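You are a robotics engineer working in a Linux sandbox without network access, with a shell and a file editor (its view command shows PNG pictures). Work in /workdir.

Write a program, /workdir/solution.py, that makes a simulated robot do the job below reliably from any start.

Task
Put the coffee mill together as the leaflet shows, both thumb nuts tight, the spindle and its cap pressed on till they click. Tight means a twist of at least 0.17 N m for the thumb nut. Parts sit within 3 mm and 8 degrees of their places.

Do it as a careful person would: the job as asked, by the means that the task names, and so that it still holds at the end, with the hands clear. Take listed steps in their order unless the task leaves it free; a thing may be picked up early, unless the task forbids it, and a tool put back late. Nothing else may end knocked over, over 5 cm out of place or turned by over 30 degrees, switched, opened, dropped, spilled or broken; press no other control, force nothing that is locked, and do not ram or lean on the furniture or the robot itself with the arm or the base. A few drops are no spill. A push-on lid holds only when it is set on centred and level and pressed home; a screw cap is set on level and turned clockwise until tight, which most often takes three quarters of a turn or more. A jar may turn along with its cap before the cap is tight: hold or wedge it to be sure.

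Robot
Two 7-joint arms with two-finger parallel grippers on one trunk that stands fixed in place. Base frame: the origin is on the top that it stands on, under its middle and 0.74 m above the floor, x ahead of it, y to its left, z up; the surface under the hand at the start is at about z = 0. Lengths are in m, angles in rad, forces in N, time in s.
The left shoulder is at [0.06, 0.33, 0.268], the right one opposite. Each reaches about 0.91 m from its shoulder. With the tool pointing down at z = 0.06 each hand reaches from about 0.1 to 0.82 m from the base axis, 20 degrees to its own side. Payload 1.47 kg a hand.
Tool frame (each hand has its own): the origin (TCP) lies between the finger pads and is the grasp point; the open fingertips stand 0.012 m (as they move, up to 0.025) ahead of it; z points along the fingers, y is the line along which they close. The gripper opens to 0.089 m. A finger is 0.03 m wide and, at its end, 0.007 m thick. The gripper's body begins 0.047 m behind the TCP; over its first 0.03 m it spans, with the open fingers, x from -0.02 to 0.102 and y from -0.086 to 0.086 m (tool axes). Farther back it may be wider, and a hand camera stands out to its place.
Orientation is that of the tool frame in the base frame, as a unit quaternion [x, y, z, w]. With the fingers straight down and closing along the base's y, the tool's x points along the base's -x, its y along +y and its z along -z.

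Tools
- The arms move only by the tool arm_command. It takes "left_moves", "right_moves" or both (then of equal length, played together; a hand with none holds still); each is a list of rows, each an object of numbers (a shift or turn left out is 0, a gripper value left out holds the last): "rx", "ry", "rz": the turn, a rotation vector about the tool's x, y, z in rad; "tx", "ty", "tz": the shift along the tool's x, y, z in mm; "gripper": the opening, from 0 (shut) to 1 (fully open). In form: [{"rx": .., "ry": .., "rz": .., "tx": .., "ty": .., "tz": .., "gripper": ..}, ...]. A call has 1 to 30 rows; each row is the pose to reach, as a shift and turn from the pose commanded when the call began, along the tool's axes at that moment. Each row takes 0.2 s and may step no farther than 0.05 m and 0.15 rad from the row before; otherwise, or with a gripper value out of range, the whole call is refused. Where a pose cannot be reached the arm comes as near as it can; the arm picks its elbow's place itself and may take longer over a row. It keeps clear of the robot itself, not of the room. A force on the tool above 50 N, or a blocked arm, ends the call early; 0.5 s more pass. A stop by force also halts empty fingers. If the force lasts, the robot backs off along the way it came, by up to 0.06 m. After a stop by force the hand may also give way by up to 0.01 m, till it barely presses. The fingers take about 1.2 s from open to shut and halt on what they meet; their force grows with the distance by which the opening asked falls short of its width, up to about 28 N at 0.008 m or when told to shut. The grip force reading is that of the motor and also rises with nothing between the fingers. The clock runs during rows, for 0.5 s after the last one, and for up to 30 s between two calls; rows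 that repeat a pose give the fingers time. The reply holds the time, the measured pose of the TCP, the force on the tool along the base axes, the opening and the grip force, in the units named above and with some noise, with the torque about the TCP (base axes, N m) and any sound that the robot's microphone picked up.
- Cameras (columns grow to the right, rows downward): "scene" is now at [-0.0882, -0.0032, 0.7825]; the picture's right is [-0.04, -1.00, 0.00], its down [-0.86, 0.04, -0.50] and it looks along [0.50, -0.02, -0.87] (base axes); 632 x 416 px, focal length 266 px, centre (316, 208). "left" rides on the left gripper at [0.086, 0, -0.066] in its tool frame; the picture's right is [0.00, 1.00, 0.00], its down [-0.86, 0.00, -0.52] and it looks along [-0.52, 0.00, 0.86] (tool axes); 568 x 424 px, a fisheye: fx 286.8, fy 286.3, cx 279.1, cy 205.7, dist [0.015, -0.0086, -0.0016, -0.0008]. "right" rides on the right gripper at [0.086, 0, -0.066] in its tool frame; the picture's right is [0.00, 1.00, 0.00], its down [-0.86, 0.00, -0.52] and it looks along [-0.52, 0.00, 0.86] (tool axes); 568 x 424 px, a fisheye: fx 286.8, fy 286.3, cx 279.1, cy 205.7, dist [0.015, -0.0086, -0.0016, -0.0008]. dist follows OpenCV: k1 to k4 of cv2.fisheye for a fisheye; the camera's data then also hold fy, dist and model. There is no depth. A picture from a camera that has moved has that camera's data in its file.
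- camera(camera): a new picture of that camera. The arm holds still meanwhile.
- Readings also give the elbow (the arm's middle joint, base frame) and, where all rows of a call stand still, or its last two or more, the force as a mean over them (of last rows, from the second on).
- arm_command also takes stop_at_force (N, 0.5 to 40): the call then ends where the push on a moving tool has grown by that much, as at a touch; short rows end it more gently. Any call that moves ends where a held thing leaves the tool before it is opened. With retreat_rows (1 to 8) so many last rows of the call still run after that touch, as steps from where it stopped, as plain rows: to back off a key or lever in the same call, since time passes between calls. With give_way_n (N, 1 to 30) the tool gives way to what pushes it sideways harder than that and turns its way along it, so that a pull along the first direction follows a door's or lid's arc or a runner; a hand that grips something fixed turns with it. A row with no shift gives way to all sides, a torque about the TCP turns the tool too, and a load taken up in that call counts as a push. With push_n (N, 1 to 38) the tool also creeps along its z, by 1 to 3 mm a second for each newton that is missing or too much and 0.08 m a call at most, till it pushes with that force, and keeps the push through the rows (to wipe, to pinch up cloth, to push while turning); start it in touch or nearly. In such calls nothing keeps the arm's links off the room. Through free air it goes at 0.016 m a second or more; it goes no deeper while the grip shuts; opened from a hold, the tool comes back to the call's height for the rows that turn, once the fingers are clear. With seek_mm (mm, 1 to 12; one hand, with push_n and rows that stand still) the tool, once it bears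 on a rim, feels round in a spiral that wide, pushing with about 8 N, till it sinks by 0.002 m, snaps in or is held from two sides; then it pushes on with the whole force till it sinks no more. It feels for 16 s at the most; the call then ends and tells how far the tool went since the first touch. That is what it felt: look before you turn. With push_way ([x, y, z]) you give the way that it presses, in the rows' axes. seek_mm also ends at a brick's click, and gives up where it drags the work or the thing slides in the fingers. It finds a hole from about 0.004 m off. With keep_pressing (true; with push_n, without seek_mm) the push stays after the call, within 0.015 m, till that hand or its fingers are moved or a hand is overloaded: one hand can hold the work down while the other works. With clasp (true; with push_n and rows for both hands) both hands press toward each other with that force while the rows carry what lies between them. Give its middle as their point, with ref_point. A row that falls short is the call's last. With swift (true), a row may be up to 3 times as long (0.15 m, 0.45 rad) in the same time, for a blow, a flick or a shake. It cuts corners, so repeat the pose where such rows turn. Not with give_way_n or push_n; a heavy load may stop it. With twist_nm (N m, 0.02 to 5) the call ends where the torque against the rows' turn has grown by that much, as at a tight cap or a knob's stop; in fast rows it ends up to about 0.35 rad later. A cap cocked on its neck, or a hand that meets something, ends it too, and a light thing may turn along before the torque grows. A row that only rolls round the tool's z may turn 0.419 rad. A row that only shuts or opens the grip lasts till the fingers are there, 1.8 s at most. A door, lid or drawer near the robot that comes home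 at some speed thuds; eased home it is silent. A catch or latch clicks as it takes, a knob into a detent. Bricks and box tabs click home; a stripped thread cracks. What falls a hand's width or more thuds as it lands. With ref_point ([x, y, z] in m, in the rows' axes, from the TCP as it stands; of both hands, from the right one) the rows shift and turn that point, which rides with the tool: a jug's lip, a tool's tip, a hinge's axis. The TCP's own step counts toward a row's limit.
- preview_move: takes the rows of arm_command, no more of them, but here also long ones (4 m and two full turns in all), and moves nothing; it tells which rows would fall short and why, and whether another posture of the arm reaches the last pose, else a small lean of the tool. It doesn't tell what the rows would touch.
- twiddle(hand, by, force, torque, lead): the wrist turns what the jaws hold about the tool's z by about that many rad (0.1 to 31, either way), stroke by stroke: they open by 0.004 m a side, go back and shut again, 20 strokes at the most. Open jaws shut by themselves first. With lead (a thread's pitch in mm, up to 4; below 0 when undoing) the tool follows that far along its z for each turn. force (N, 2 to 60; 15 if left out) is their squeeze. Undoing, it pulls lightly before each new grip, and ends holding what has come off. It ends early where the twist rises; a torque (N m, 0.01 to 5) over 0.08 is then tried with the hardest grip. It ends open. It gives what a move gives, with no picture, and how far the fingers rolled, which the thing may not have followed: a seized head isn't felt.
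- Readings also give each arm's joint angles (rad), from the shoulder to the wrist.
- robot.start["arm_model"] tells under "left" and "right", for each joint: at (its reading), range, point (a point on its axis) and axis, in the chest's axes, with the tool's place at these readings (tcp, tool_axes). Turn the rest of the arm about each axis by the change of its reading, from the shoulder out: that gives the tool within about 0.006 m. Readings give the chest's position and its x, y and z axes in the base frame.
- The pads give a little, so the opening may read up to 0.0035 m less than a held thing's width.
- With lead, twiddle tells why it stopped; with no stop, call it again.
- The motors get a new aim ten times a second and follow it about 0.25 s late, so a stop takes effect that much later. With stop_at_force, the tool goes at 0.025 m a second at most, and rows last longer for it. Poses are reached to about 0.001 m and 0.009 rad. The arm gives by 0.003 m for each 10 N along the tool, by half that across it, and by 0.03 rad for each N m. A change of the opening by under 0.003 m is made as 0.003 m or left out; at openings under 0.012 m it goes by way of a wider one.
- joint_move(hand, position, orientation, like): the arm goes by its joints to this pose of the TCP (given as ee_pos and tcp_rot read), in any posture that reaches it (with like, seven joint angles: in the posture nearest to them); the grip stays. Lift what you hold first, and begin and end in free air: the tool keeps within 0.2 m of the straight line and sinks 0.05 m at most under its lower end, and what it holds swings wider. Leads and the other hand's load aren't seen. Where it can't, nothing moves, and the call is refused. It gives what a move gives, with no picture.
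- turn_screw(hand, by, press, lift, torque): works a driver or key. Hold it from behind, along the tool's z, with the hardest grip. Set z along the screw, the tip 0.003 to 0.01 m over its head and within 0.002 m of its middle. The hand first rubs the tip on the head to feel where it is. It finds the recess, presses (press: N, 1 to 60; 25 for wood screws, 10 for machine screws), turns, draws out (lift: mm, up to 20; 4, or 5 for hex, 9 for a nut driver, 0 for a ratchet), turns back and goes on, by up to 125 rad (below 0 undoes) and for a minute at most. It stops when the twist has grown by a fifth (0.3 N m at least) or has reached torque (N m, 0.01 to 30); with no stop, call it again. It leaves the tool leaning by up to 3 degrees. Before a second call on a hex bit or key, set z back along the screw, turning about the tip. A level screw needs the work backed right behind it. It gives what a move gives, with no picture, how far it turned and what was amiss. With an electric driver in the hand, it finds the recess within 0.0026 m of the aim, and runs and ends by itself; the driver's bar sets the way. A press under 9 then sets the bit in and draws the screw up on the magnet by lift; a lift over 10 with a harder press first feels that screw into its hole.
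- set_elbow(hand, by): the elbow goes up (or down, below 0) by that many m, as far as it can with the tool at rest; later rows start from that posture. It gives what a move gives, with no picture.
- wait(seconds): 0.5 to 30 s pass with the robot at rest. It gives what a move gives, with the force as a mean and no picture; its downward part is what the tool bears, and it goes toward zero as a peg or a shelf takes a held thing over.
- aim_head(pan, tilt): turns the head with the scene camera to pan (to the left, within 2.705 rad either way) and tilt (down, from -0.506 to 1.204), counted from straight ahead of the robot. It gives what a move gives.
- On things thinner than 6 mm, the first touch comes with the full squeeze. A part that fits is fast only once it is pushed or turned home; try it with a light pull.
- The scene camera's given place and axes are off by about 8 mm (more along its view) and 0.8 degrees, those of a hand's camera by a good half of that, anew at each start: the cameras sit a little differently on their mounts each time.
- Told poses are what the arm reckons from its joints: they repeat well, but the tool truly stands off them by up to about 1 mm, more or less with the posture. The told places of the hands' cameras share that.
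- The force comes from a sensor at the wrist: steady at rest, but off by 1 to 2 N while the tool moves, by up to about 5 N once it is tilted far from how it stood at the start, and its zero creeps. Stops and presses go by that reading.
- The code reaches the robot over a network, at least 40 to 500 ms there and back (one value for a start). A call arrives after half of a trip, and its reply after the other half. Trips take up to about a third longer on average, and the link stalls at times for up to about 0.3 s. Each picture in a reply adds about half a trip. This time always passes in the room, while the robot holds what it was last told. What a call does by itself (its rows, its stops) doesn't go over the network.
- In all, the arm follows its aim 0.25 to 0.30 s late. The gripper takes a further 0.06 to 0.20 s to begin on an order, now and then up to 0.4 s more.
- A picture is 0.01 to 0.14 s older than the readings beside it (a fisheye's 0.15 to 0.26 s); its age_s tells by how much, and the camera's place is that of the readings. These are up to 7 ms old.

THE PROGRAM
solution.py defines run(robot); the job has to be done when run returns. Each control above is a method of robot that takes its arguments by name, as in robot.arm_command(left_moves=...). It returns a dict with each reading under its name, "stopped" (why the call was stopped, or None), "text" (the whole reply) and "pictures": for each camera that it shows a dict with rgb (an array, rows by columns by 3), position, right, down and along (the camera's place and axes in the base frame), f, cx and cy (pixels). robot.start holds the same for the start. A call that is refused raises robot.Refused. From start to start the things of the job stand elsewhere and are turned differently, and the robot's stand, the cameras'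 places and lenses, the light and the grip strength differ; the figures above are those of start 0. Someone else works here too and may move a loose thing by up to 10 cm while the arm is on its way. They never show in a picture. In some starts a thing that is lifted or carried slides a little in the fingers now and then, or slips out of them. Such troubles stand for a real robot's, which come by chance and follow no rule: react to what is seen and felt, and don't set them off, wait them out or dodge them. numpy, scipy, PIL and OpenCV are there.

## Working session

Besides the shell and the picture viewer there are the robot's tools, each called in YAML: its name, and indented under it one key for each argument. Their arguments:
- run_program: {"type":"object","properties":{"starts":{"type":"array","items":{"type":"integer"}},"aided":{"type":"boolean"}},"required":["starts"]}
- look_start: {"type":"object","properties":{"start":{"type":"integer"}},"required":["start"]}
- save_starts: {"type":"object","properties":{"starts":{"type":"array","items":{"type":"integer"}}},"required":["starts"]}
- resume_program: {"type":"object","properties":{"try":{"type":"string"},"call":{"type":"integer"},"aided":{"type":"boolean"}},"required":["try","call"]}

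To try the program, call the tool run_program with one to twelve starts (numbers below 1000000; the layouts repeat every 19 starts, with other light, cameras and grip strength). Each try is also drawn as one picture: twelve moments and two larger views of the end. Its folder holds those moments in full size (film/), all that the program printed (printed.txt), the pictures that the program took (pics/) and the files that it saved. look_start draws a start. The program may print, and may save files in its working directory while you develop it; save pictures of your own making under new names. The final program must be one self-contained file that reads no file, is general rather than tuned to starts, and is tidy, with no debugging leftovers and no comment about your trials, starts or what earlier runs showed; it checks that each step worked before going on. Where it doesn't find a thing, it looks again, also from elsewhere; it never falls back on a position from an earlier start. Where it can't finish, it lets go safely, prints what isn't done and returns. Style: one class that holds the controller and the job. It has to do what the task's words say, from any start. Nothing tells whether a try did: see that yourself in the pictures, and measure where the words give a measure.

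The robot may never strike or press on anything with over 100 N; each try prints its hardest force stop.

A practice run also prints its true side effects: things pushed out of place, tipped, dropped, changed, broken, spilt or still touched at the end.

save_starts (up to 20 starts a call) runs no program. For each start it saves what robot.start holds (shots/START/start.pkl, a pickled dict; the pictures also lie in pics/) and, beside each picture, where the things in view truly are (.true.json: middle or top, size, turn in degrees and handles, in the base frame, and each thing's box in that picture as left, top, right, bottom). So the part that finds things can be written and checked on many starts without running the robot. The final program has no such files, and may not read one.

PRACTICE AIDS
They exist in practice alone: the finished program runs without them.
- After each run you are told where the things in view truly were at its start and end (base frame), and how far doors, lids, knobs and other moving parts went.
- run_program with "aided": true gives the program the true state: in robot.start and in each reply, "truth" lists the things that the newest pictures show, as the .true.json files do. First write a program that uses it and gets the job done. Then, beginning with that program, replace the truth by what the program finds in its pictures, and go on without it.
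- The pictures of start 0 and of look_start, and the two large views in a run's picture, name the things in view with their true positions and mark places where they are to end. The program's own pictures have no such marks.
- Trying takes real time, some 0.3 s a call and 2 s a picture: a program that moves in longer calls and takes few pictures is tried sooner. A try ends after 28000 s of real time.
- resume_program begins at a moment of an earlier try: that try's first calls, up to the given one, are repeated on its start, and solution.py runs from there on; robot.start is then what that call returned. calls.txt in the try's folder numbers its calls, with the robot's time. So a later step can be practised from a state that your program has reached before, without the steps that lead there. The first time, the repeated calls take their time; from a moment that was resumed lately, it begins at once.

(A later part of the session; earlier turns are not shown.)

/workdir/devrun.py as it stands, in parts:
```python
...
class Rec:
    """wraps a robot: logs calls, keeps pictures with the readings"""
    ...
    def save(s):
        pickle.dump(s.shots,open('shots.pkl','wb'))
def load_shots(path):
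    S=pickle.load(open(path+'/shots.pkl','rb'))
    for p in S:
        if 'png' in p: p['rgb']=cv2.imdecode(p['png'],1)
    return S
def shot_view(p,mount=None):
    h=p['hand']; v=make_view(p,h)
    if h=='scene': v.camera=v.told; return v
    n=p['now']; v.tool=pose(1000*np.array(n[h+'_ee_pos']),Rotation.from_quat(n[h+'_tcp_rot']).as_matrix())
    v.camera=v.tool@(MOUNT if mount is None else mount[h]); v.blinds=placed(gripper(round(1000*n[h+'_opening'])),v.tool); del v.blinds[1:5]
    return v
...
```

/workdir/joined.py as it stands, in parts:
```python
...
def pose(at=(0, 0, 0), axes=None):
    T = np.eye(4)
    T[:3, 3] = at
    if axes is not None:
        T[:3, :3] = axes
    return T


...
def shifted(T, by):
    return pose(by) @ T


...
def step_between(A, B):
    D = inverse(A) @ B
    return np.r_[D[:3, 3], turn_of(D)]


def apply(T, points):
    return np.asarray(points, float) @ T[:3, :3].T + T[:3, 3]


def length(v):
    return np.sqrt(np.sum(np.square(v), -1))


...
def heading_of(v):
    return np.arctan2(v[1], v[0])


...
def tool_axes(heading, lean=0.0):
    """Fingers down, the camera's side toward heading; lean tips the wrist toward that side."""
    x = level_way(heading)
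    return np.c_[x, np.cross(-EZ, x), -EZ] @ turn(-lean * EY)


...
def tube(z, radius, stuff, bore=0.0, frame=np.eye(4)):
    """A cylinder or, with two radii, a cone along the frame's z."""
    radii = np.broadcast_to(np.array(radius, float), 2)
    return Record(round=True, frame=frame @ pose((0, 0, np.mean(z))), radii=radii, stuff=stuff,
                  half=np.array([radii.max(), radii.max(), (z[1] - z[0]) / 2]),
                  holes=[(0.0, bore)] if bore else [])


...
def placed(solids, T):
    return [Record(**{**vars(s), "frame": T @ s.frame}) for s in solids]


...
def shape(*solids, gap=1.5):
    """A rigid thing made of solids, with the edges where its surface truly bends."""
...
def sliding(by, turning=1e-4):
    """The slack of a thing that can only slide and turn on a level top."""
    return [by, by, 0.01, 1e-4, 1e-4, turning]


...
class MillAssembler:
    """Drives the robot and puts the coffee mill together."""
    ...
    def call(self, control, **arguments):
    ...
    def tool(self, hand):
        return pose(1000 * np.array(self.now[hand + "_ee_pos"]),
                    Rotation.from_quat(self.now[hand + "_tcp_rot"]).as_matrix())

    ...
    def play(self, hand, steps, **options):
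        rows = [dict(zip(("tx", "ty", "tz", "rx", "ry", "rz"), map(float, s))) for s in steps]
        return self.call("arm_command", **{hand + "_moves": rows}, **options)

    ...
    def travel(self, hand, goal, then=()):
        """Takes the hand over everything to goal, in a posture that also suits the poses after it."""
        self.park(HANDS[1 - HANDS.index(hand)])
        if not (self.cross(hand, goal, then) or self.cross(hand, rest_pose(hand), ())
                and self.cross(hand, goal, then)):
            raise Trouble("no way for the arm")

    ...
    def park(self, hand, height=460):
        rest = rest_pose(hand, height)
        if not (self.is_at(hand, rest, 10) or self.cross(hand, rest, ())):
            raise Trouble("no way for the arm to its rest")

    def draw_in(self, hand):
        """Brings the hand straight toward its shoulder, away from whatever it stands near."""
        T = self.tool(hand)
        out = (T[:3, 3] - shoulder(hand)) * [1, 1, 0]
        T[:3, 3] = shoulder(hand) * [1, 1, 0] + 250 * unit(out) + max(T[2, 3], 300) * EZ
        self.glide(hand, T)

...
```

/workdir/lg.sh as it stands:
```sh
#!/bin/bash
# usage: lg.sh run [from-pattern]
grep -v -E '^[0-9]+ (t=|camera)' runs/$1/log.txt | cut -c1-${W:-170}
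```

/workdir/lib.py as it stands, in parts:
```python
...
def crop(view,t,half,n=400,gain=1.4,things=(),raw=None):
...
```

```bash
cd /workdir && grep -E '^[0-9]+ t=' runs/018_start7/log.txt | sed -n '75,130p' | cut -c1-290
```

```text
136 t=255.4 arm_command left {'rows': 1, 'last': {'gripper': 0.0}} p [446.3, 387.5, 44.5] F [-0.3, 0.5, -0.3] M [-0.06, 0.01, 0.0] o 18.0 g 23.6 
139 t=259.3 arm_command left {'rows': 4, 'last': {'tx': -13.22, 'ty': 0.07, 'tz': -53.39}} p [446.7, 387.8, 99.8] F [-0.2, 0.3, -0.7] M [-0.05, -0.03, 0.0] o 18.0 g 23.8 
140 t=261.2 joint_move left {} p [331.5, 52.9, 225.1] F [-0.1, 0.3, -0.9] M [-0.03, 0.0, -0.01] o 18.0 g 23.8 
143 t=264.2 arm_command left {'rows': 2, 'last': {'tx': 2.75, 'ty': 0.09, 'tz': 7.96}} p [332.0, 52.6, 216.9] F [-0.3, 0.6, -0.8] M [-0.08, -0.04, -0.01] o 18.0 g 23.5 
144 t=265.5 arm_command left {'rows': 2, 'last': {'tx': 2.04, 'ty': 0.21, 'tz': 7.2}} p [331.7, 51.9, 208.3] F [-0.5, 0.5, -0.7] M [-0.07, -0.07, -0.01] o 18.0 g 23.7 
145 t=272.6 arm_command left {'stop_at_force': 4.0, 'rows': 30, 'last': {'tx': 23.96, 'ty': -0.14, 'tz': 100.06, 'ry': -0.01}} p [331.5, 53.0, 108.3] F [-0.7, 0.7, 0.4] M [-0.03, -0.03, 0.0] o 18.0 g 24.1 stopped in row 30 (left hand): the force on the tool changed by as much as was asked;
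146 t=274.5 arm_command left {'rows': 1, 'last': {'gripper': 0.3}} p [331.6, 53.0, 108.3] F [-0.2, 0.4, -0.2] M [-0.04, -0.03, 0.0] o 27.7 g 0.0 
147 t=276.6 arm_command left {'rows': 6, 'last': {'tx': -26.65, 'ty': -0.14, 'tz': -104.66}} p [332.1, 53.1, 216.6] F [-0.4, 0.4, -0.1] M [-0.05, -0.06, 0.0] o 27.7 g 0.2 
150 t=287.4 arm_command left {'rows': 1, 'last': {'gripper': 0.7}} p [332.1, 53.0, 216.7] F [-0.4, 0.2, -0.2] M [-0.01, -0.06, -0.01] o 62.6 g 0.1 
151 t=288.9 arm_command left {'rows': 1, 'last': {'tx': -0.81, 'tz': -3.2}} p [332.0, 53.0, 219.7] F [-0.3, 0.3, -0.4] M [-0.02, -0.03, -0.02] o 62.6 g 0.1 
152 t=291.0 joint_move left {} p [553.7, 323.0, 220.1] F [-0.3, 0.4, -0.2] M [-0.05, -0.04, 0.0] o 62.6 g 0.1 
153 t=292.7 arm_command left {'rows': 4, 'last': {'tx': 31.2, 'ty': 0.07, 'tz': 126.54}} p [554.0, 321.7, 90.2] F [-0.3, 0.2, -0.2] M [-0.04, -0.04, 0.01] o 62.6 g 0.1 
156 t=295.5 arm_command left {'rows': 1, 'last': {'tx': 6.39, 'ty': -0.76, 'tz': 24.72}} p [553.5, 323.2, 64.5] F [-0.3, 0.3, -0.3] M [-0.05, -0.05, 0.0] o 62.6 g 0.1 
157 t=297.7 arm_command left {'stop_at_force': 6, 'rows': 7, 'last': {'tx': 6.26, 'ty': 0.01, 'tz': 29.08}} p [552.6, 322.0, 35.1] F [-0.4, 0.2, -0.4] M [-0.03, -0.05, 0.01] o 62.6 g 0.0 
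158 t=299.9 arm_command left {'rows': 1, 'last': {'gripper': 0.0}} p [552.6, 322.1, 35.2] F [-0.5, 0.3, -0.2] M [-0.04, -0.1, 0.01] o 47.5 g 23.6 
161 t=303.3 arm_command left {'rows': 4, 'last': {'tx': -13.31, 'ty': 0.14, 'tz': -53.37}} p [552.2, 321.8, 90.0] F [-0.4, -0.1, -1.4] M [0.03, -0.05, 0.01] o 47.5 g 23.7 
162 t=305.4 arm_command left {'rows': 4, 'last': {'tx': -31.12, 'ty': 0.23, 'tz': -126.22}} p [551.9, 321.6, 219.2] F [-0.4, 0.3, -1.7] M [-0.04, -0.07, 0.0] o 47.5 g 23.8 
163 t=309.3 joint_move left {} p [309.0, 59.9, 223.8] F [-0.4, 0.4, -1.4] M [-0.05, -0.03, -0.03] o 47.5 g 23.1 
166 t=312.3 arm_command left {'rows': 2, 'last': {'tx': 2.02, 'ty': 0.07, 'tz': 7.79}} p [308.8, 59.6, 215.9] F [0.0, 0.0, -1.5] M [0.0, 0.01, -0.01] o 47.5 g 23.5 
167 t=313.6 arm_command left {'rows': 2, 'last': {'tx': 1.87, 'ty': 0.27, 'tz': 7.41, 'ry': -0.01}} p [308.2, 59.8, 208.1] F [-0.4, 0.3, -1.5] M [-0.04, -0.04, -0.02] o 47.5 g 23.9 
168 t=320.6 arm_command left {'stop_at_force': 4.0, 'rows': 30, 'last': {'tx': 27.59, 'ty': 0.19, 'tz': 112.2}} p [309.1, 60.2, 96.2] F [-0.7, 0.4, 0.1] M [-0.03, -0.03, -0.03] o 47.5 g 23.9 stopped in row 30 (left hand): the force on the tool changed by as much as was asked; the commanded
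169 t=322.7 arm_command left {'rows': 1, 'last': {'gripper': 0.6}} p [309.1, 60.3, 96.2] F [-0.3, 0.4, -0.1] M [-0.05, -0.04, -0.02] o 53.3 g 0.0 
170 t=324.7 arm_command left {'rows': 6, 'last': {'tx': -28.99, 'ty': -0.33, 'tz': -116.14}} p [309.1, 59.9, 216.4] F [-0.2, 0.5, -0.1] M [-0.07, -0.03, -0.03] o 53.3 g 0.1 
173 t=328.8 arm_command left {'rows': 1, 'last': {'gripper': 0.32}} p [309.3, 60.1, 215.9] F [-0.3, 0.5, -0.2] M [-0.07, -0.05, -0.04] o 28.4 g 0.1 
174 t=329.9 arm_command left {'rows': 1, 'last': {'tx': -0.99, 'ty': -0.01, 'tz': -3.98}} p [309.2, 60.3, 220.1] F [-0.3, 0.4, -0.2] M [-0.05, -0.05, -0.03] o 28.4 g 0.1 
175 t=333.6 joint_move left {} p [352.5, 323.4, 220.6] F [-0.2, 0.1, 0.0] M [-0.01, -0.03, -0.01] o 28.4 g 0.0 
176 t=335.3 arm_command left {'rows': 4, 'last': {'tx': -0.55, 'ty': -0.06, 'tz': 125.54}} p [352.0, 322.8, 94.5] F [-0.6, 0.3, -0.5] M [-0.04, -0.08, -0.01] o 28.4 g 0.0 
179 t=338.6 arm_command left {'rows': 1, 'last': {'tx': 1.34, 'ty': -0.01, 'tz': 24.74}} p [353.1, 323.9, 69.6] F [-0.2, 0.1, -0.2] M [-0.01, -0.03, -0.01] o 28.4 g 0.0 
180 t=341.2 arm_command left {'stop_at_force': 6, 'rows': 7, 'last': {'tx': -0.18, 'ty': 0.25, 'tz': 29.54}} p [353.0, 323.0, 40.9] F [-0.1, 0.2, -0.1] M [-0.03, -0.01, 0.0] o 28.4 g 0.1 
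181 t=342.6 arm_command left {'rows': 1, 'last': {'gripper': 0.0}} p [352.8, 323.1, 40.8] F [-0.2, 0.3, -0.1] M [-0.03, -0.03, -0.01] o 14.4 g 24.6 
184 t=346.0 arm_command left {'rows': 4, 'last': {'tx': -0.43, 'ty': 0.18, 'tz': -55.0}} p [352.7, 323.1, 95.6] F [0.0, 0.2, -0.4] M [-0.02, -0.01, -0.01] o 14.4 g 23.7 
185 t=347.5 arm_command left {'rows': 3, 'last': {'tx': -0.66, 'ty': 0.27, 'tz': -84.4}} p [352.0, 322.9, 180.4] F [-0.2, 0.1, -0.2] M [0.0, -0.04, -0.01] o 14.4 g 23.6 
186 t=349.9 joint_move left {} p [321.6, 65.2, 221.3] F [-0.2, 0.2, -0.3] M [-0.03, -0.03, -0.01] o 14.4 g 24.1 
189 t=352.9 arm_command left {'rows': 2, 'last': {'tx': 0.15, 'ty': -0.25, 'tz': -1.81, 'ry': 0.16}} p [322.5, 66.1, 223.4] F [-0.2, 0.4, -0.2] M [-0.05, -0.04, -0.01] o 14.4 g 23.9 
192 t=356.1 arm_command left {'rows': 2, 'last': {'tx': -1.16, 'ty': 0.57, 'tz': 8.04}} p [321.6, 65.7, 214.8] F [-0.1, 0.4, -0.3] M [-0.06, -0.02, -0.01] o 14.4 g 24.0 
193 t=357.3 arm_command left {'rows': 2, 'last': {'tx': -1.02, 'ty': -0.45, 'tz': 6.45}} p [322.1, 65.2, 208.3] F [-0.4, 0.2, -0.4] M [-0.02, -0.06, 0.0] o 14.4 g 23.8 
194 t=359.3 arm_command left {'stop_at_force': 4.0, 'rows': 27, 'last': {'tx': -14.68, 'ty': -0.17, 'tz': 82.73}} p [322.4, 66.4, 202.8] F [-0.2, 0.4, -0.2] M [-0.05, -0.04, -0.01] o 14.4 g 24.1 stopped in row 4 (left hand): the force on the tool changed by as much as was asked; the comman
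195 t=369.7 arm_command left {'push_n': 8, 'push_way': [-0.17307320764840795, -0.0036518234591617488, 0.9849021925956479], 'seek_mm': 4, 'rows': 4, 'last': {}} p [320.7, 68.8, 127.6] F [-0.2, 0.5, 1.1] M [-0.02, -0.03, 0.0] o 14.0 g 23.9 the left tool went since the first touch: [-0.0024, 
196 t=370.9 arm_command left {'rows': 1, 'last': {'gripper': 0.26}} p [320.7, 68.7, 127.5] F [-0.3, 0.2, 0.0] M [-0.02, -0.05, 0.0] o 23.0 g 0.1 
197 t=372.7 arm_command left {'rows': 5, 'last': {'tx': 14.57, 'ty': 0.69, 'tz': -82.72}} p [320.6, 68.7, 211.7] F [-0.5, 0.3, -0.3] M [-0.04, -0.06, 0.0] o 23.0 g 0.1 
200 t=377.8 arm_command left {'rows': 1, 'last': {'gripper': 0.43}} p [320.7, 68.7, 211.4] F [-0.3, 0.3, -0.2] M [-0.05, -0.05, -0.01] o 38.5 g 0.1 
201 t=379.2 arm_command left {'rows': 1, 'last': {'tx': 1.49, 'ty': 0.07, 'tz': -8.47}} p [320.5, 69.1, 220.8] F [-0.2, 0.3, -0.1] M [-0.04, -0.03, -0.01] o 38.5 g 0.1 
202 t=381.2 joint_move left {} p [291.6, 345.0, 220.0] F [-0.1, 0.1, 0.1] M [-0.01, -0.01, -0.01] o 38.5 g 0.0 
203 t=382.9 arm_command left {'rows': 4, 'last': {'tx': 20.04, 'ty': 0.87, 'tz': 125.69, 'rz': 0.01}} p [292.0, 343.4, 93.4] F [0.1, 0.1, 0.2] M [-0.01, 0.01, -0.01] o 38.5 g 0.1 
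206 t=385.7 arm_command left {'rows': 1, 'last': {'tx': 3.96, 'ty': -0.52, 'tz': 25.37, 'rz': -0.01}} p [292.0, 343.3, 67.0] F [0.0, 0.3, -0.2] M [-0.04, -0.01, 0.0] o 38.5 g 0.0 
207 t=387.9 arm_command left {'stop_at_force': 6, 'rows': 7, 'last': {'tx': 4.56, 'ty': -0.75, 'tz': 28.92}} p [291.5, 344.7, 37.9] F [0.0, 0.0, 0.1] M [0.0, 0.0, -0.01] o 38.5 g 0.0 
208 t=389.5 arm_command left {'rows': 1, 'last': {'gripper': 0.0}} p [291.4, 344.6, 37.9] F [-0.1, 0.0, 0.1] M [0.01, -0.01, 0.0] o 22.7 g 23.9 
211 t=392.9 arm_command left {'rows': 4, 'last': {'tx': -8.58, 'tz': -54.33}} p [291.8, 344.5, 93.3] F [-0.3, 0.2, -0.1] M [-0.02, -0.05, 0.0] o 22.7 g 24.0 
212 t=394.6 arm_command left {'rows': 4, 'last': {'tx': -19.76, 'ty': -0.01, 'tz': -125.15}} p [291.1, 345.5, 219.4] F [-0.3, 0.1, -0.4] M [0.0, -0.04, -0.01] o 22.7 g 24.6 
213 t=396.9 joint_move left {} p [324.3, 62.0, 219.8] F [-0.2, 0.1, -0.3] M [0.0, -0.03, -0.01] o 22.7 g 24.2 
214 t=397.9 arm_command left {'rows': 1, 'last': {'tx': 1.12, 'tz': 9.84}} p [323.6, 62.4, 210.8] F [-0.2, 0.0, -0.1] M [0.01, -0.02, -0.01] o 22.7 g 23.7 
217 t=401.4 arm_command left {'rows': 2, 'last': {'tx': 2.62, 'ty': -0.78, 'tz': 8.62, 'rz': 0.01}} p [325.5, 62.3, 201.5] F [-0.4, 0.4, -0.1] M [-0.06, -0.05, -0.01] o 22.7 g 24.0 
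218 t=402.7 arm_command left {'rows': 2, 'last': {'tx': 0.96, 'ty': 0.6, 'tz': 6.45}} p [325.0, 62.3, 194.4] F [-0.5, 0.2, -0.3] M [-0.02, -0.07, -0.02] o 22.7 g 23.5 
219 t=404.2 arm_command left {'stop_at_force': 4.0, 'rows': 18, 'last': {'tx': 9.26, 'ty': 0.2, 'tz': 57.08}} p [324.6, 61.4, 191.0] F [-0.4, 0.7, 0.5] M [-0.02, -0.05, -0.02] o 22.7 g 23.8 stopped in row 4 (left hand): the force on the tool changed by as much as was asked; the commanded p
220 t=410.7 arm_command left {'push_n': 8, 'push_way': [0.15598690949061933, 0.000699492867670945, 0.9877588748157585], 'seek_mm': 4, 'rows': 4, 'last': {}} p [324.2, 61.5, 138.8] F [-0.3, 0.4, 1.1] M [-0.04, -0.03, -0.01] o 22.7 g 24.2 the left tool went since the first touch: [-0.0005, 0
221 t=412.0 arm_command left {'rows': 1, 'last': {'gripper': 0.37}} p [324.1, 61.6, 138.7] F [-0.1, 0.4, 0.1] M [-0.06, -0.01, 0.0] o 32.8 g 0.0 
```

```bash
cd /workdir && cat runs/018_start*/log.txt | grep -E '^[0-9]+ t=' | sed -E 's/.* g [0-9.]+ //' | sed -E 's/[-0-9.]+/N/g' | sort | uniq -c | sort -rn | head -30 | cut -c1-420
```

```text
   1626 
     49 stopped in row N (left hand): the force on the tool changed by as much as was asked; the commanded pose now lies on the row's line, as far along as the tool got
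     28 stopped in row N (right hand): the force on the tool changed by as much as was asked; the commanded pose now lies on the row's line, as far along as the tool got
     13 fingers rolled: N strokes: N
     10 the left tool went since the first touch: [N, N, N] stopped in row N (left hand): it sank and bears again, or is held from two sides; the commanded pose is now the measured one
      9 fingers rolled: N strokes: N stopped: the twist at the wrist rose to the torque asked for
      5 the left tool went since the first touch: [N, N, N]
      5 left hand out of reach, approached as far as the arm can: row N (row N: the arm would meet the other arm; short by N m and N rad)
      5 heard: snap
      4 right hand out of reach, approached as far as the arm can: row N (row N: the arm would meet the other arm; short by N m and N rad)
      3 the right tool went since the first touch: [N, N, N] stopped in row N (right hand): it sank and bears again, or is held from two sides; the commanded pose is now the measured one
      3 the right tool went since the first touch: [N, N, N]
      2 the right tool went since the first touch: [N, N, N] heard: pop
      2 heard: thud stopped (left hand): the held thing left the tool; the commanded pose is now the measured one
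      1 the right tool went since the first touch: [N, N, N] stopped in row N (right hand): the held thing left the tool; the commanded pose is now the measured one
      1 the left tool went since the first touch: [N, N, N] heard: snap stopped in row N (left hand): it sank and bears again, or is held from two sides; the commanded pose is now the measured one
      1 heard: pop
```

```bash
cd /workdir && for r in 017_start0 017_start3 018_start5 018_start7 018_start8 018_start13 018_start14 018_start6; do echo == $r; ./lg.sh $r | grep -E '\||left |sought|TROUBLE|pressed|SLID' | grep -v -E '^  (inspected|located)' | cut -c1-90 | awk '/\|/{printf "\n%s:", $0; next}{printf " ;%s", $0}' | cut -c1-260; done
```

```text
== 017_start0

drawer | drawer True left 0 16 0 0.9:
spindle | spindle True left 0 64 0 0.4: ;  left 1.3 [0.1 0.8 0.6] ;  pressed True [-1.   5.7 16.9]
cone | cone True left 14 15 10 2.1: ;  left 0.1 [-0.2  0.9  0.6]
ring | ring True left 14 14.8 10 2.7: ;  left 10.2 [1.4 0.6 0.1] ;  sought [-0.98  0.8  -0.61] False
spring | spring True left 0 7 0 0.7: ;  left 40.2 [ 0.5 -3.2 -0.7] ;  sought [ 9.06  3.09 15.9 ] False
washer | washer True left 0 -3 0 1.4: ;  left 51.0 [-0.7  0.5  0.4] ;  sought [-0.77  0.18 10.28] False
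hopper | hopper True right 0 35 0 1.1: ;  left 0.5 [-0.4 -0.1  0.9]
bridge | bridge True right 0 -3 0 1.4: ;  left 1.9 [ 1.2 -0.2 -1.1]
first nut | nut True right 0 2.5 0 1.0: ;  left 0.1 [-0.1 -0.3  0.7]
second nut | nut True right 0 1 0 0.6: ;  left 0.1 [-0.5 -0.1  1.1]
collar | collar True right 0 0 0 0.6: ;  left 38.7 [-0.4 -0.4  1.1] ;  sought [-1.07 -0.13  0.5 ] False
crank | crank True right 0 2.8000000000000007 0 1.1: ;  left 0.2 [-0.5 -0.3  1.1]
cap | cap True right 0 4 0 1.1: ;  left 7.9 [-0.3  0.   0.3] ;  sought [-0.66 -0.02  0.12] True ;  pressed True [-0.8 -0.2  1.4]
grip | grip True left 9 19 0 1.7: ;  left -3.2 [-1.3 -0.3  0.4]
== 017_start3

drawer | drawer True left 0 16 0 0.7: ;  TROUBLE the drawer is no longer where it was 152.8
drawer | drawer True left 0 16 0 0.7:
spindle | spindle True left 0 64 0 0.4: ;  left 1.2 [-0.5  0.2  0.6] ;  pressed True [-5.2  5.4 17.4]
cone | cone True left 14 15 10 2.0: ;  left 10.6 [ 1.8  0.1 -1.5] ;  sought [-1.3   0.92  0.05] False
ring | ring True left 19 16.8 10 2.8: ;  left 0.5 [-0.4  0.6  0.3]
spring | spring True left 0 7 0 0.7: ;  left 74.2 [0.1 0.5 0.3] ;  sought [2.15 0.32 0.19] False
washer | washer True right 0 -3 0 1.4: ;  left 51.0 [-0.2 -0.8  0.8] ;  sought [-1.48  0.15  0.56] False
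hopper | hopper True right 9 35 0 1.7: ;  left 0.2 [-0.3 -0.3  0.8]
bridge | bridge True right 0 -3 0 1.3: ;  left -0.3 [-0.3 -0.6  0.3]
first nut | nut True left 0 1 0 1.0: ;  left -0.1 [0.2 0.1 0.2]
second nut | nut True right 0 4 0 0.9: ;  left 0.4 [ 0.3 -0.1  0.4]
collar | collar True right 0 2.6000000000000014 0 0.7: ;  left 39.2 [ 0.2 -0.4  0.4] ;  sought [-2.94  0.91  1.31] False
crank | crank True right 0 2.8000000000000007 0 1.2: ;  left 0.1 [ 0.7 -0.6  0.5]
cap | cap True right 0 4 0 1.0: ;  left 1.5 [-0.3 -1.1  0.7] ;  pressed True [-3.3 -4.9  9.8]
grip | grip True left 0 19 0 1.1: ;  left 14.3 [ 0.2 -2.9 -0.9] ;  sought [ 3.16 -4.13  8.17] False
== 018_start5

drawer | drawer True left 0 16 0 1.2: ;  TROUBLE the drawer would not go in 185.1
drawer | drawer True right 0 16 0 1.0:
spindle | spindle True left 0 64 0 0.4: ;  left 1.0 [-0.7  0.4  0.8] ;  pressed True [-5.3  7.6 18. ]
cone | cone True left 14 15 10 2.0: ;  TROUBLE the cone slipped out of the fingers 358.4
cone | cone True left 14 15 10 2.0: ;  TROUBLE the cone slipped out of the fingers 413.2
cone | cone True right 45 18.3 10 4.2: ;  left 0.6 [-1.2 -0.4  1.4]
ring | ring True left 14 14.8 10 2.7: ;  left 3.4 [-0.9  0.5 -1.3] ;  sought [ 0.21 -1.4   0.55] False
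spring | spring True left 0 7 0 0.7: ;  left 71.9 [-0.5  1.1 -0.3] ;  sought [-2.08  0.02  0.73] False
washer | washer True left 0 -3 0 1.2: ;  left 50.9 [-0.9  1.7  0.4] ;  sought [-1.3  -0.62  0.43] False
hopper | hopper True left 14 35 0 1.8: ;  left 0.6 [-1.2  1.4  0.5]
bridge | bridge True right 0 -3 0 1.5: ;  left 47.7 [-1.2  0.9 -0.1] ;  sought [-1.45 -1.22 -0.43] False
first nut | nut True left 0 1 0 1.0: ;  left -0.2 [-0.7  0.8  0.8]
second nut | nut True right 0 1 0 0.8: ;  left 6.3 [ 0.   0.1 -0.5] ;  sought [-1.73 -0.23  0.21] False
collar | collar True right 9 2.6000000000000014 0 1.2: ;  TROUBLE no way for the arm 1312.5
collar | collar True right 9 2.6000000000000014 0 3.2: ;  TROUBLE no way for the arm 1316.0
collar | collar True right 9 2.6000000000000014 0 5.2: ;  TROUBLE no way for the arm 1319.4
collar | collar True right 9 2.6000000000000014 0 7.2: ;  TROUBLE no way for the arm 1322.5
collar | collar True right 9 2.6000000000000014 0 9.2: ;  TROUBLE no way for the arm 1325.6
collar | collar True right 9 2.6000000000000014 0 11.2: ;  TROUBLE no way for the arm 1328.7
collar | collar True right 9 2.6000000000000014 0 13.2: ;  TROUBLE no way for the arm 1331.7
== 018_start7

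drawer | drawer True left 9 16 0 2.8:
spindle | spindle True left 0 64 0 0.4: ;  left 11.8 [ 0.   0.7 -1.1] ;  sought [1.69 1.07 1.66] False ;  pressed True [-6.9  6.7 18. ]
cone | cone True left 14 15 10 2.0: ;  left -0.1 [-0.7  0.7  0.4]
ring | ring True left 14 14.8 10 2.5: ;  left 0.6 [-0.7  0.4  0.1]
spring | spring True left 0 7 0 0.9: ;    TRUE hold spring [ 3.53 -0.47 -2.25] tilt 10 0.1 SLID ;  left 71.5 [-0.2  0.4 -0.2] ;  sought [-3.87  0.11  3.06] False
washer | washer True left 9 -3 0 2.2: ;  left 51.4 [-0.4  0.7  0.5] ;  sought [0.04 0.92 0.78] False
hopper | hopper True left 0 35 0 0.7: ;  left 0.5 [-0.2 -0.2  0.2]
bridge | bridge True left 0 -3 0 1.6: ;  left 0.3 [-0.9  0.2  0.4]
first nut | nut True right 0 1 0 1.1: ;  left -0.1 [ 0.4 -0.3  0.2]
second nut | nut True right 9 2.5 10 1.8: ;  left 8.3 [ 0.5 -1.  -0.1] ;  sought [-0.73  2.08  0.73] False
collar | collar True left 0 2.6000000000000014 0 1.1: ;  left 40.3 [-0.4  0.1  0.8] ;  sought [-1.91 -0.46  0.17] False
crank | crank True right 0 2.8000000000000007 0 1.4: ;  left -0.3 [ 0.7 -0.4  0.4]
cap | cap True right 0 4 0 1.0: ;  left 9.2 [-0.2  0.3 -0.4] ;  sought [-0.98  0.33 -1.05] False ;  pressed True [-3.6 -4.2 10.1]
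grip | grip True right 0 19 0 0.9: ;  left 13.2 [-0.1  0.1 -0.2] ;  sought [-0.93  3.09  8.47] False
== 018_start8

drawer | drawer False right -14 8 0 2.2: ;  TROUBLE no way for the arm 159.6
drawer | drawer False left -35 8 0 3.0:
drawer | drawer True right 0 16 0 2.7:
spindle | spindle True left 0 64 0 0.5: ;  left 1.3 [ 0.2 -0.1  0.7] ;  pressed True [-2.3  4.9 18.6]
cone | cone True left 14 15 10 2.0: ;  TROUBLE no way for the arm 355.4
cone | cone True right -35 15 0 3.0: ;  left -0.1 [ 0.  -0.6  1.2]
ring | ring True left 14 14.8 10 2.8: ;  left 9.5 [ 0.3 -0.2 -1.6] ;  sought [-0.73  1.19 -0.53] False
spring | spring True left 0 7 0 1.4: ;  left 72.3 [ 0.3  0.1 -0.3] ;  sought [ 2.21 -1.44  0.72] False
washer | washer True right 9 -3 0 2.1: ;  TROUBLE no way for the arm 525.2
washer | washer True left 25 -3 -10 2.9: ;  left 51.9 [0.2 0.5 0.5] ;  sought [-1.06 -0.59  1.58] False
hopper | hopper True left 35 30 0 2.5: ;  left 10.7 [ 0.2  0.9 -1.3] ;  sought [-1.45 -0.72  0.21] False
bridge | bridge True right 0 -3 0 1.4: ;  left 0.1 [ 0.1 -0.4  0.4]
first nut | nut True left 0 2.5 0 1.2: ;  left 0.4 [0.2 0.9 0.4]
second nut | nut True left -14 4 -10 2.2: ;  left 7.0 [-1.  -0.5 -0.1] ;  sought [ 0.16 -0.58  0.23] False
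collar | collar True right 9 5.600000000000001 0 1.5: ;  left 0.2 [ 0.7 -0.8  0.5]
crank | crank True left 0 2.8000000000000007 0 2.3: ;  TROUBLE no way for the arm 1310.3
crank | crank True right 25 4.800000000000001 -10 3.2: ;  left 21.5 [ 0.3  0.2 -0.6] ;  sought [-1.67  0.04  1.05] False
cap | cap True left 0 4 0 1.3: ;  left 8.7 [ 0.  -0.1 -0.3] ;  sought [-0.44  0.21  0.65] True ;  pressed True [ 0.1 -0.2  0.7]
grip | grip True left -14 19 0 1.9: ;  TROUBLE no way for the arm 1407.8
grip | grip True right 19 19 0 2.0: ;  left 12.7 [ 0.3 -0.2  0.2] ;  sought [3.89 4.78 7.16] False
== 018_start13

drawer | grip False right 0 19 0 1.4:
drawer | drawer True left 0 16 0 0.7: ;  TROUBLE the drawer would not go in 187.0
drawer | drawer True left 0 16 0 0.8: ;  TROUBLE the drawer would not go in 261.2
drawer | drawer True left 0 16 0 0.7:
spindle | spindle True left 0 64 0 0.4: ;  left 11.2 [-0.2  0.3 -0.6] ;  sought [-1.58  2.83  0.55] False ;  pressed True [ 2.9 -9.2 10.8]
cone | cone True left 14 15 10 2.0: ;  left 0.0 [-0.5  0.6  0.4]
ring | ring True left 14 14.8 10 2.4: ;  left 11.4 [-0.4  0.3 -1.6] ;  sought [-1.72  0.24 -0.91] False
spring | spring True left 0 7 0 0.7: ;  left 73.3 [-0.1 -0.4 -0.1] ;  sought [ 0.92 -2.96  1.75] False
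washer | washer True right 0 -3 0 1.4: ;  left 53.6 [-0.3 -0.7  0.8] ;  sought [ -0.17   1.38 -52.01] False ;  TROUBLE the washer slipped out of the fingers 623.6 ;  TROUBLE the washer was not found 745.4 ;  TROUBLE the washer was not found 868.4 ;  TROUBLE th
== 018_start14

drawer | hopper False left 9 14 0 1.1:
drawer | washer False right 9 -1.5 -10 2.7:
drawer | hopper False left 9 14 0 1.2:
drawer | hopper False left 9 14 0 1.1:
drawer | hopper False left 9 14 0 1.2:
drawer | hopper False left 9 14 0 1.1:
drawer | hopper False left 9 14 0 1.1:
drawer | hopper False left 9 14 0 1.2:
drawer | hopper False left 9 14 0 1.2:
drawer | hopper False left 9 14 0 1.2:
== 018_start6

drawer | drawer True right 0 16 0 1.1: ;  TROUBLE the drawer would not go in 192.2
drawer | drawer True right 0 16 0 0.9: ;  TROUBLE the drawer would not go in 264.6
drawer | drawer True right 0 16 0 0.9: ;    TRUE hold drawer [-0.68 -0.28  4.38] tilt 2 0.2 SLID ;    TRUE hold drawer [-4.14  0.94  9.34] tilt 8 0.3 SLID
```

```bash
cd /workdir && cat t_h2.py; python3 - <<'E'
from devrun import *
S=load_shots('runs/018_start7')
for i,p in enumerate(S):
    c=p.get('ctx')
    if c and p['hand']!='scene' and c['held'][p['hand']]: print(i,p['tag'],end='; ')
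E
```

```text
from devrun import *
import sys
run=sys.argv[1]; S=load_shots('runs/'+run); st=pickle.load(open(f'runs/{run}/state_spindle.pkl','rb'))
ims=[]
for i in map(int,sys.argv[2:]):
    v=shot_view(S[i],st['mount']); ims.append(crop(v,apply(v.tool,[0,0,25]),45,500))
    print(i,S[i]['tag'],[(t['name'],t['centre'],t['tilt']) for t in S[i]['truth'] if NAMES.get(t['name'])==S[i]['tag'].split()[-1]],v.tool[:3,3])
save('v/a.png',ims,3)
23 drawer; 24 drawer; 26 spindle; 27 spindle; 30 cone; 31 cone; 34 ring; 35 ring; 38 spring; 39 spring; 40 spring; 43 washer; 44 washer; 47 hopper; 48 hopper; 51 bridge; 52 bridge; 55 first nut; 56 first nut; 63 second nut; 64 second nut; 70 collar; 71 collar; 77 crank; 78 crank; 81 cap; 82 cap; 85 grip; 86 grip; 
```

```bash
cd /workdir && cat > t_h3.py <<'E'
from devrun import *
import sys
run=sys.argv[1]; S=load_shots('runs/'+run)
ims=[]
for i in map(int,sys.argv[2:]):
    p=S[i]; c=p['ctx']; v=shot_view(p,c['mount']); h=c['held'][p['hand']]
    T=v.tool@h.hold; th=SHAPES[h.kind]
    ims.append(crop(v,apply(T,th.middle*[0,0,1])-8*EZ,36,400))
save('v/a.png',ims,4)
E
python3 t_h3.py 018_start7 38 39 43 44 70 71 81 82 85 86 63 64
```

```text
(no output)
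```

View /workdir/v/a.png

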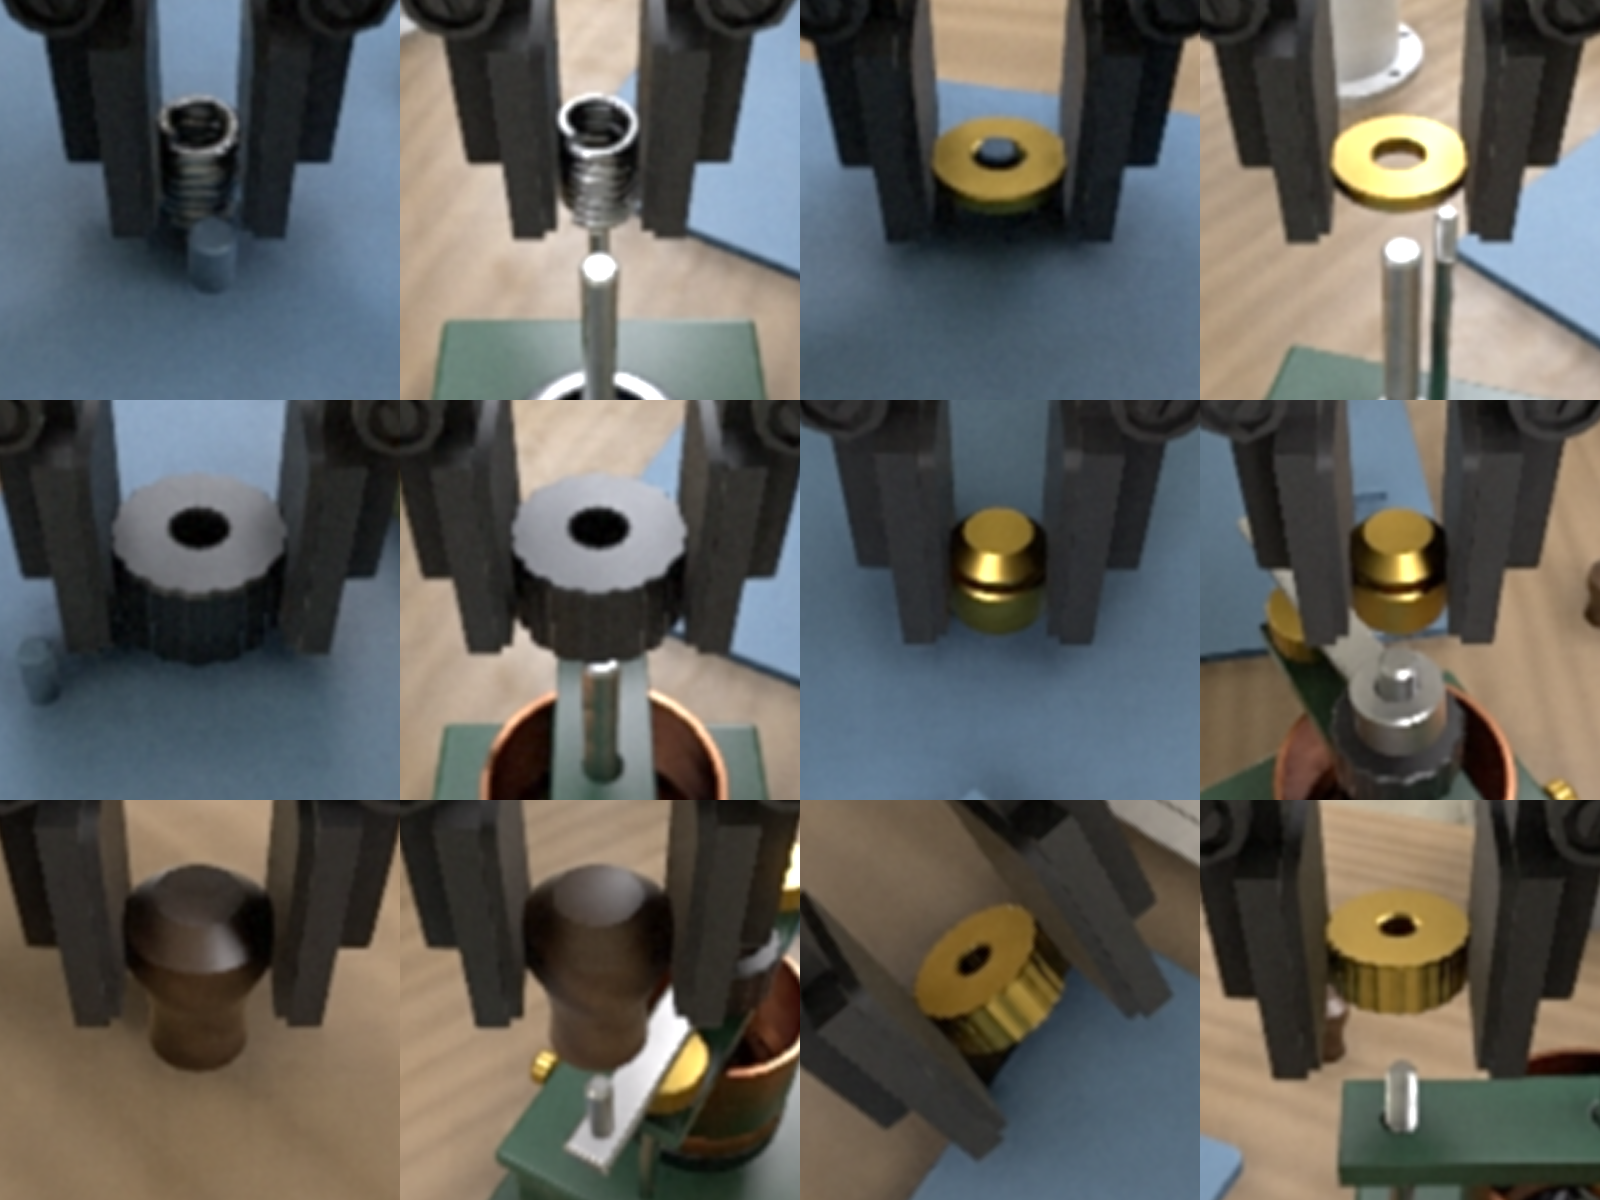

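```bash
cd /workdir && cat > solution.py <<'E'
import os; os.environ['OPENBLAS_NUM_THREADS']='1'
import sys; sys.path.insert(0,'/workdir')
from devrun import *
import contextlib
def run(robot):
    rec=Rec(robot); m=rec.m=MillAssembler(rec); out=open('out.txt','w'); rng=np.random.default_rng(1)
    with contextlib.redirect_stdout(rec.log):
        for h in HANDS: m.draw_in(h)
        for h in HANDS: m.park(h)
        for h,hd,lean in (('left',-90,0),('right',120,14)):
            G=pose((330,20,260),tool_axes(hd*DEG,lean*DEG))
            m.travel(h,G)
            C=G.copy()
            def go(poses,**o):
                nonlocal C
                m.play(h,[step_between(C,T) for T in poses],**o); C=poses[-1]
                e=(m.tool(h)[:3,3]-C[:3,3]); return np.r_[e,step_between(C,m.tool(h))[3:]*57]
            print(h,'arrive',m.tool(h)[:3,3]-G[:3,3],file=out)
            for name,ups,downs,o in (('1.2x4',[3],[1.8,.6,-.6,-1.8],{}),('2x2',[3],[1,-1],{}),('4x1',[3],[-1],{}),('1.2x4 stop',[3],[1.8,.6,-.6,-1.8],dict(stop_at_force=2.5)),('2.5x2+rep',[4],[1.5,-1,-1,-1],{}),('3x4',[11],[8,5,2,-1],{})):
                E=[];U=[]
                for k in range(10):
                    d=np.r_[rng.normal(size=2)*1.0,0]
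                    U.append(go([shifted(G,d+u*EZ) for u in ups]))
                    E.append(go([shifted(G,d+u*EZ) for u in downs],**o))
                E=np.array(E);U=np.array(U); print(h,name,'up mean',U.mean(0)[:3],'sd',U.std(0)[:3],'| down mean',E.mean(0),'sd',E.std(0),file=out,flush=True)
            a=m.tool(h); m.call('wait',seconds=1.0); print('after wait',step_between(a,m.tool(h)),file=out,flush=True)
E
```

```text
(no output)
```

run_program:
  starts: [0]
  aided: true

```text
start 0: the program ran to its end; ended at 304 s after 249 calls; force stops 0; side effects: none; picture: runs/020_start0/film.png
truly, at the start (base frame, m): coffee mill case middle [0.284, -0.033, 0.072], turned -100.0 degrees; grounds box middle [0.286, 0.11, 0.027], turned -116.0 degrees; cone burr middle [0.441, 0.22, 0.02], turned 150.0 degrees; ring burr middle [0.452, 0.311, 0.02], turned 108.0 degrees; burr spring middle [0.394, 0.229, 0.019], turned -29.0 degrees; thrust washer middle [0.31, 0.2, 0.018], turned -90.0 degrees; copper hopper middle [0.18, 0.239, 0.025], turned -135.0 degrees; bridge bar middle [0.46, -0.25, 0.02], turned -90.0 degrees; grind collar middle [0.461, -0.463, 0.009], turned 127.0 degrees; crank arm middle [0.47, -0.373, 0.021], turned 89.0 degrees; crank grip middle [0.224, -0.293, 0.018], turned 90.0 degrees; mill spindle middle [0.46, 0.115, 0.063], turned -90.0 degrees; thumb nut middle [0.632, -0.347, 0.007], turned 39.0 degrees; thumb nut middle [0.35, -0.366, 0.015], turned 177.0 degrees; spindle cap middle [0.358, -0.281, 0.016], turned -89.0 degrees; blue crank board middle [0.38, -0.295, 0.01], turned -90.0 degrees
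truly, at the end (base frame, m): coffee mill case middle [0.284, -0.033, 0.072], turned -100.0 degrees; grounds box middle [0.286, 0.11, 0.027], turned -116.0 degrees; cone burr middle [0.441, 0.22, 0.02], turned 150.0 degrees; ring burr middle [0.452, 0.311, 0.02], turned 108.0 degrees; burr spring middle [0.394, 0.229, 0.019], turned -29.0 degrees; thrust washer middle [0.31, 0.2, 0.018], turned -90.0 degrees; copper hopper middle [0.18, 0.239, 0.025], turned -135.0 degrees; bridge bar middle [0.46, -0.25, 0.02], turned -90.0 degrees; grind collar middle [0.461, -0.463, 0.009], turned 127.0 degrees; crank arm middle [0.47, -0.373, 0.021], turned 89.0 degrees; crank grip middle [0.224, -0.293, 0.018], turned 90.0 degrees; mill spindle middle [0.46, 0.115, 0.063], turned -90.0 degrees; thumb nut middle [0.632, -0.347, 0.007], turned 39.0 degrees; thumb nut middle [0.35, -0.366, 0.015], turned 177.0 degrees; spindle cap middle [0.358, -0.281, 0.016], turned -89.0 degrees; blue burr board middle [0.38, 0.195, 0.017], turned -90.0 degrees
```

```bash
cd /workdir && cat runs/020_start0/out.txt
```

```text
left arrive [ 0.  -0.6 -0.3]
left 1.2x4 up mean [ 0.09 -0.19 -0.13] sd [0.33 0.2  0.32] | down mean [-0.01 -0.16 -0.07  0.   -0.16  0.  ] sd [0.16 0.19 0.16 0.   0.   0.  ]
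left 2x2 up mean [ 0.11  0.02 -0.18] sd [0.27 0.28 0.26] | down mean [ 0.03  0.    0.    0.   -0.16  0.  ] sd [0.22 0.22 0.29 0.   0.   0.  ]
left 4x1 up mean [ 0.17  0.01 -0.02] sd [0.22 0.22 0.34] | down mean [ 0.26  0.14 -0.06  0.02 -0.15  0.  ] sd [0.19 0.24 0.28 0.03 0.03 0.  ]
left 1.2x4 stop up mean [-0.15 -0.17 -0.09] sd [0.26 0.21 0.31] | down mean [ 0.02 -0.07 -0.14  0.   -0.16  0.  ] sd [0.22 0.28 0.32 0.   0.   0.  ]
left 2.5x2+rep up mean [ 0.1  -0.27  0.06] sd [0.24 0.28 0.22] | down mean [ 0.05 -0.3  -0.15  0.05 -0.11  0.  ] sd [0.24 0.25 0.33 0.04 0.04 0.  ]
left 3x4 up mean [-0.17  0.22 -0.02] sd [0.28 0.26 0.26] | down mean [-0.04 -0.2  -0.12  0.01 -0.15  0.  ] sd [0.17 0.19 0.22 0.02 0.02 0.  ]
after wait [ 0.1  0.  -0.4  0.   0.  -0. ]
right arrive [-0.4 -0.2 -0.9]
right 1.2x4 up mean [-0.26  0.01 -0.33] sd [0.31 0.27 0.35] | down mean [-0.04  0.35 -0.23 -0.11  0.26 -0.04] sd [0.22 0.24 0.18 0.   0.   0.  ]
right 2x2 up mean [-0.54  0.15 -0.67] sd [0.36 0.32 0.26] | down mean [-0.32  0.21 -0.73 -0.11  0.26 -0.04] sd [0.24 0.3  0.37 0.   0.   0.  ]
right 4x1 up mean [-0.56  0.5  -0.93] sd [0.35 0.39 0.28] | down mean [-0.43  0.54 -1.09 -0.11  0.26 -0.04] sd [0.31 0.33 0.31 0.   0.   0.  ]
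right 1.2x4 stop up mean [-0.61  0.67 -1.44] sd [0.35 0.3  0.22] | down mean [-0.43  1.08 -1.23 -0.11  0.26 -0.04] sd [0.16 0.21 0.31 0.   0.   0.  ]
right 2.5x2+rep up mean [-0.66  0.89 -1.77] sd [0.3  0.25 0.18] | down mean [-0.36  1.11 -1.66 -0.11  0.26 -0.04] sd [0.26 0.19 0.28 0.   0.   0.  ]
right 3x4 up mean [-0.68  0.89 -1.84] sd [0.31 0.27 0.22] | down mean [-0.54  0.85 -1.69 -0.14  0.2  -0.09] sd [0.23 0.25 0.22 0.05 0.05 0.04]
after wait [-0.05  0.   -0.19  0.    0.    0.  ]
```

```bash
cd /workdir && cat > t_rel.py <<'E'
from devrun import *
import sys
TOP=shape(tube((90,109.5),3.8,'steel'),gap=0.8)
k=TOP.points[:,2]>100; TOP.points,TOP.tangents=TOP.points[k],TOP.tangents[k]
for run in sys.argv[1:]:
    S=load_shots('runs/'+run); print(run); ims=[]
    for i,p in enumerate(S):
        c=p.get('ctx')
        if not c or p['hand']=='scene' or not c['held'][p['hand']] or 'spindle' not in c['built']: continue
        v=shot_view(p,c['mount']); v.wood=c['wood'][p['hand']]; h=c['held'][p['hand']]
        T=v.tool@h.hold; th=SHAPES[h.kind]
        if length(T[:2,3]-c['case'][:2,3])>10: continue
        near=fit([v],th,T,[1.5,0.7,0.4,1e-4,0.008,1e-4],(4,3,2))
        others=[s for n,b in c['built'].items() if n!='spindle' for s in placed(SHAPES[b.kind].solids,c['case']@b.pose)]+placed(th.solids,near.pose)
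        case=fit([v],SHAPES['case'],c['case'],sliding(2,0.01),(4,2,2),others+placed(SHAPES['spindle'].solids,c['case']@STEPS['spindle'].pose)).pose
        P=case@STEPS['spindle'].pose
        f=fit([v],TOP,P,sliding(2),(4,3,2),others)
        R=tool_axes(heading_of(v.tool[:3,0]))
        tr=[t for t in p['truth'] if 'spindle' in t['name'] and 'cap' not in t['name']]
        print(f"{i:3d} {p['hand'][0]} {h.kind:7s} held",(near.pose[:3,3]-T[:3,3])@R,'top',(f.pose[:3,3]-P[:3,3])@R,round(f.support,2),f.count,'tilt',tr and tr[0]['tilt'])
        ims.append(crop(v,apply(P,[0,0,109]),14,300,things=[(TOP,f.pose)]))
    save('v/a.png',ims,5)
E
python3 t_rel.py 018_start8 018_start5 018_start7
```

```text
018_start8
 34 r cone    held [0.87 0.01 0.05] top [-0.52  0.    0.  ] 0.84 13 tilt 0
 38 l ring    held [-1.27  0.   -0.01] top [-1.06  0.81 -0.  ] 0.51 48 tilt 0
 42 l spring  held [ 0.96 -0.42  0.12] top [-0.81  0.51  0.  ] 0.39 77 tilt 0
 46 l washer  held [-1.73 -0.11  0.1 ] top [-0.49 -0.11 -0.  ] 0.47 77 tilt 0
 47 l washer  held [-0.42 -0.    0.21] top [-0.02 -0.09 -0.  ] 0.5 77 tilt 0
 54 l hopper  held [-0.59 -0.16 -0.21] top [ 0.11 -0.41  0.  ] 0.75 66 tilt 0
 58 r bridge  held [-0.23  0.29  0.01] top [0. 0. 0.] 0.0 0 tilt 0
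 77 r collar  held [-0.67  0.36  0.36] top [-1.13  0.22 -0.  ] 0.46 76 tilt 0
 81 r crank   held [ 0.05 -0.3  -0.12] top [0. 0. 0.] 0.0 0 tilt 0
 85 l cap     held [-0.29  0.03  0.15] top [-0.39 -0.26 -0.  ] 0.46 64 tilt 0
018_start5
 54 r cone    held [-0.58 -0.44  0.08] top [-1.37 -0.4  -0.  ] 0.47 77 tilt 0
 58 l ring    held [-1.9  -0.17 -0.  ] top [ 0.08 -0.18  0.  ] 0.53 64 tilt 0
 62 l spring  held [-0.95  0.19  0.02] top [0.03 0.24 0.  ] 0.71 77 tilt 0
 66 l washer  held [-0.7   0.08  0.12] top [-0.17  0.1  -0.  ] 0.78 77 tilt 0
 73 l hopper  held [-1.07  0.09  0.67] top [0. 0. 0.] 0.0 0 tilt 0
 77 r bridge  held [ 0.3  -0.36  0.86] top [0. 0. 0.] 0.0 0 tilt 0
018_start7
 31 l cone    held [-0.43  0.13 -0.09] top [-0.62  0.26 -0.  ] 0.59 77 tilt 0
 35 l ring    held [0.28 0.23 0.03] top [0.33 0.28 0.  ] 0.68 56 tilt 0
 39 l spring  held [-0.95  0.21  0.09] top [-0.69  0.22 -0.  ] 0.54 77 tilt 0
 40 l spring  held [0.   0.08 0.07] top [-0.54  0.05 -0.  ] 0.54 74 tilt 0
 44 l washer  held [-0.78  0.2   0.08] top [-1.07  0.31 -0.  ] 0.49 77 tilt 0
 48 l hopper  held [-0.19  0.18 -0.34] top [0. 0. 0.] 0.0 0 tilt 0
 52 l bridge  held [-0.85  0.24  0.08] top [0. 0. 0.] 0.0 0 tilt 0
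 71 l collar  held [-1.07  0.16  0.07] top [-1.47  0.16 -0.  ] 0.67 59 tilt 0
 78 r crank   held [-1.03  0.8  -0.26] top [ 0.17  0.48 -0.  ] 0.67 77 tilt 0
 82 r cap     held [-0.97  0.26  0.05] top [-0.59  0.6   0.  ] 0.39 64 tilt 0
```

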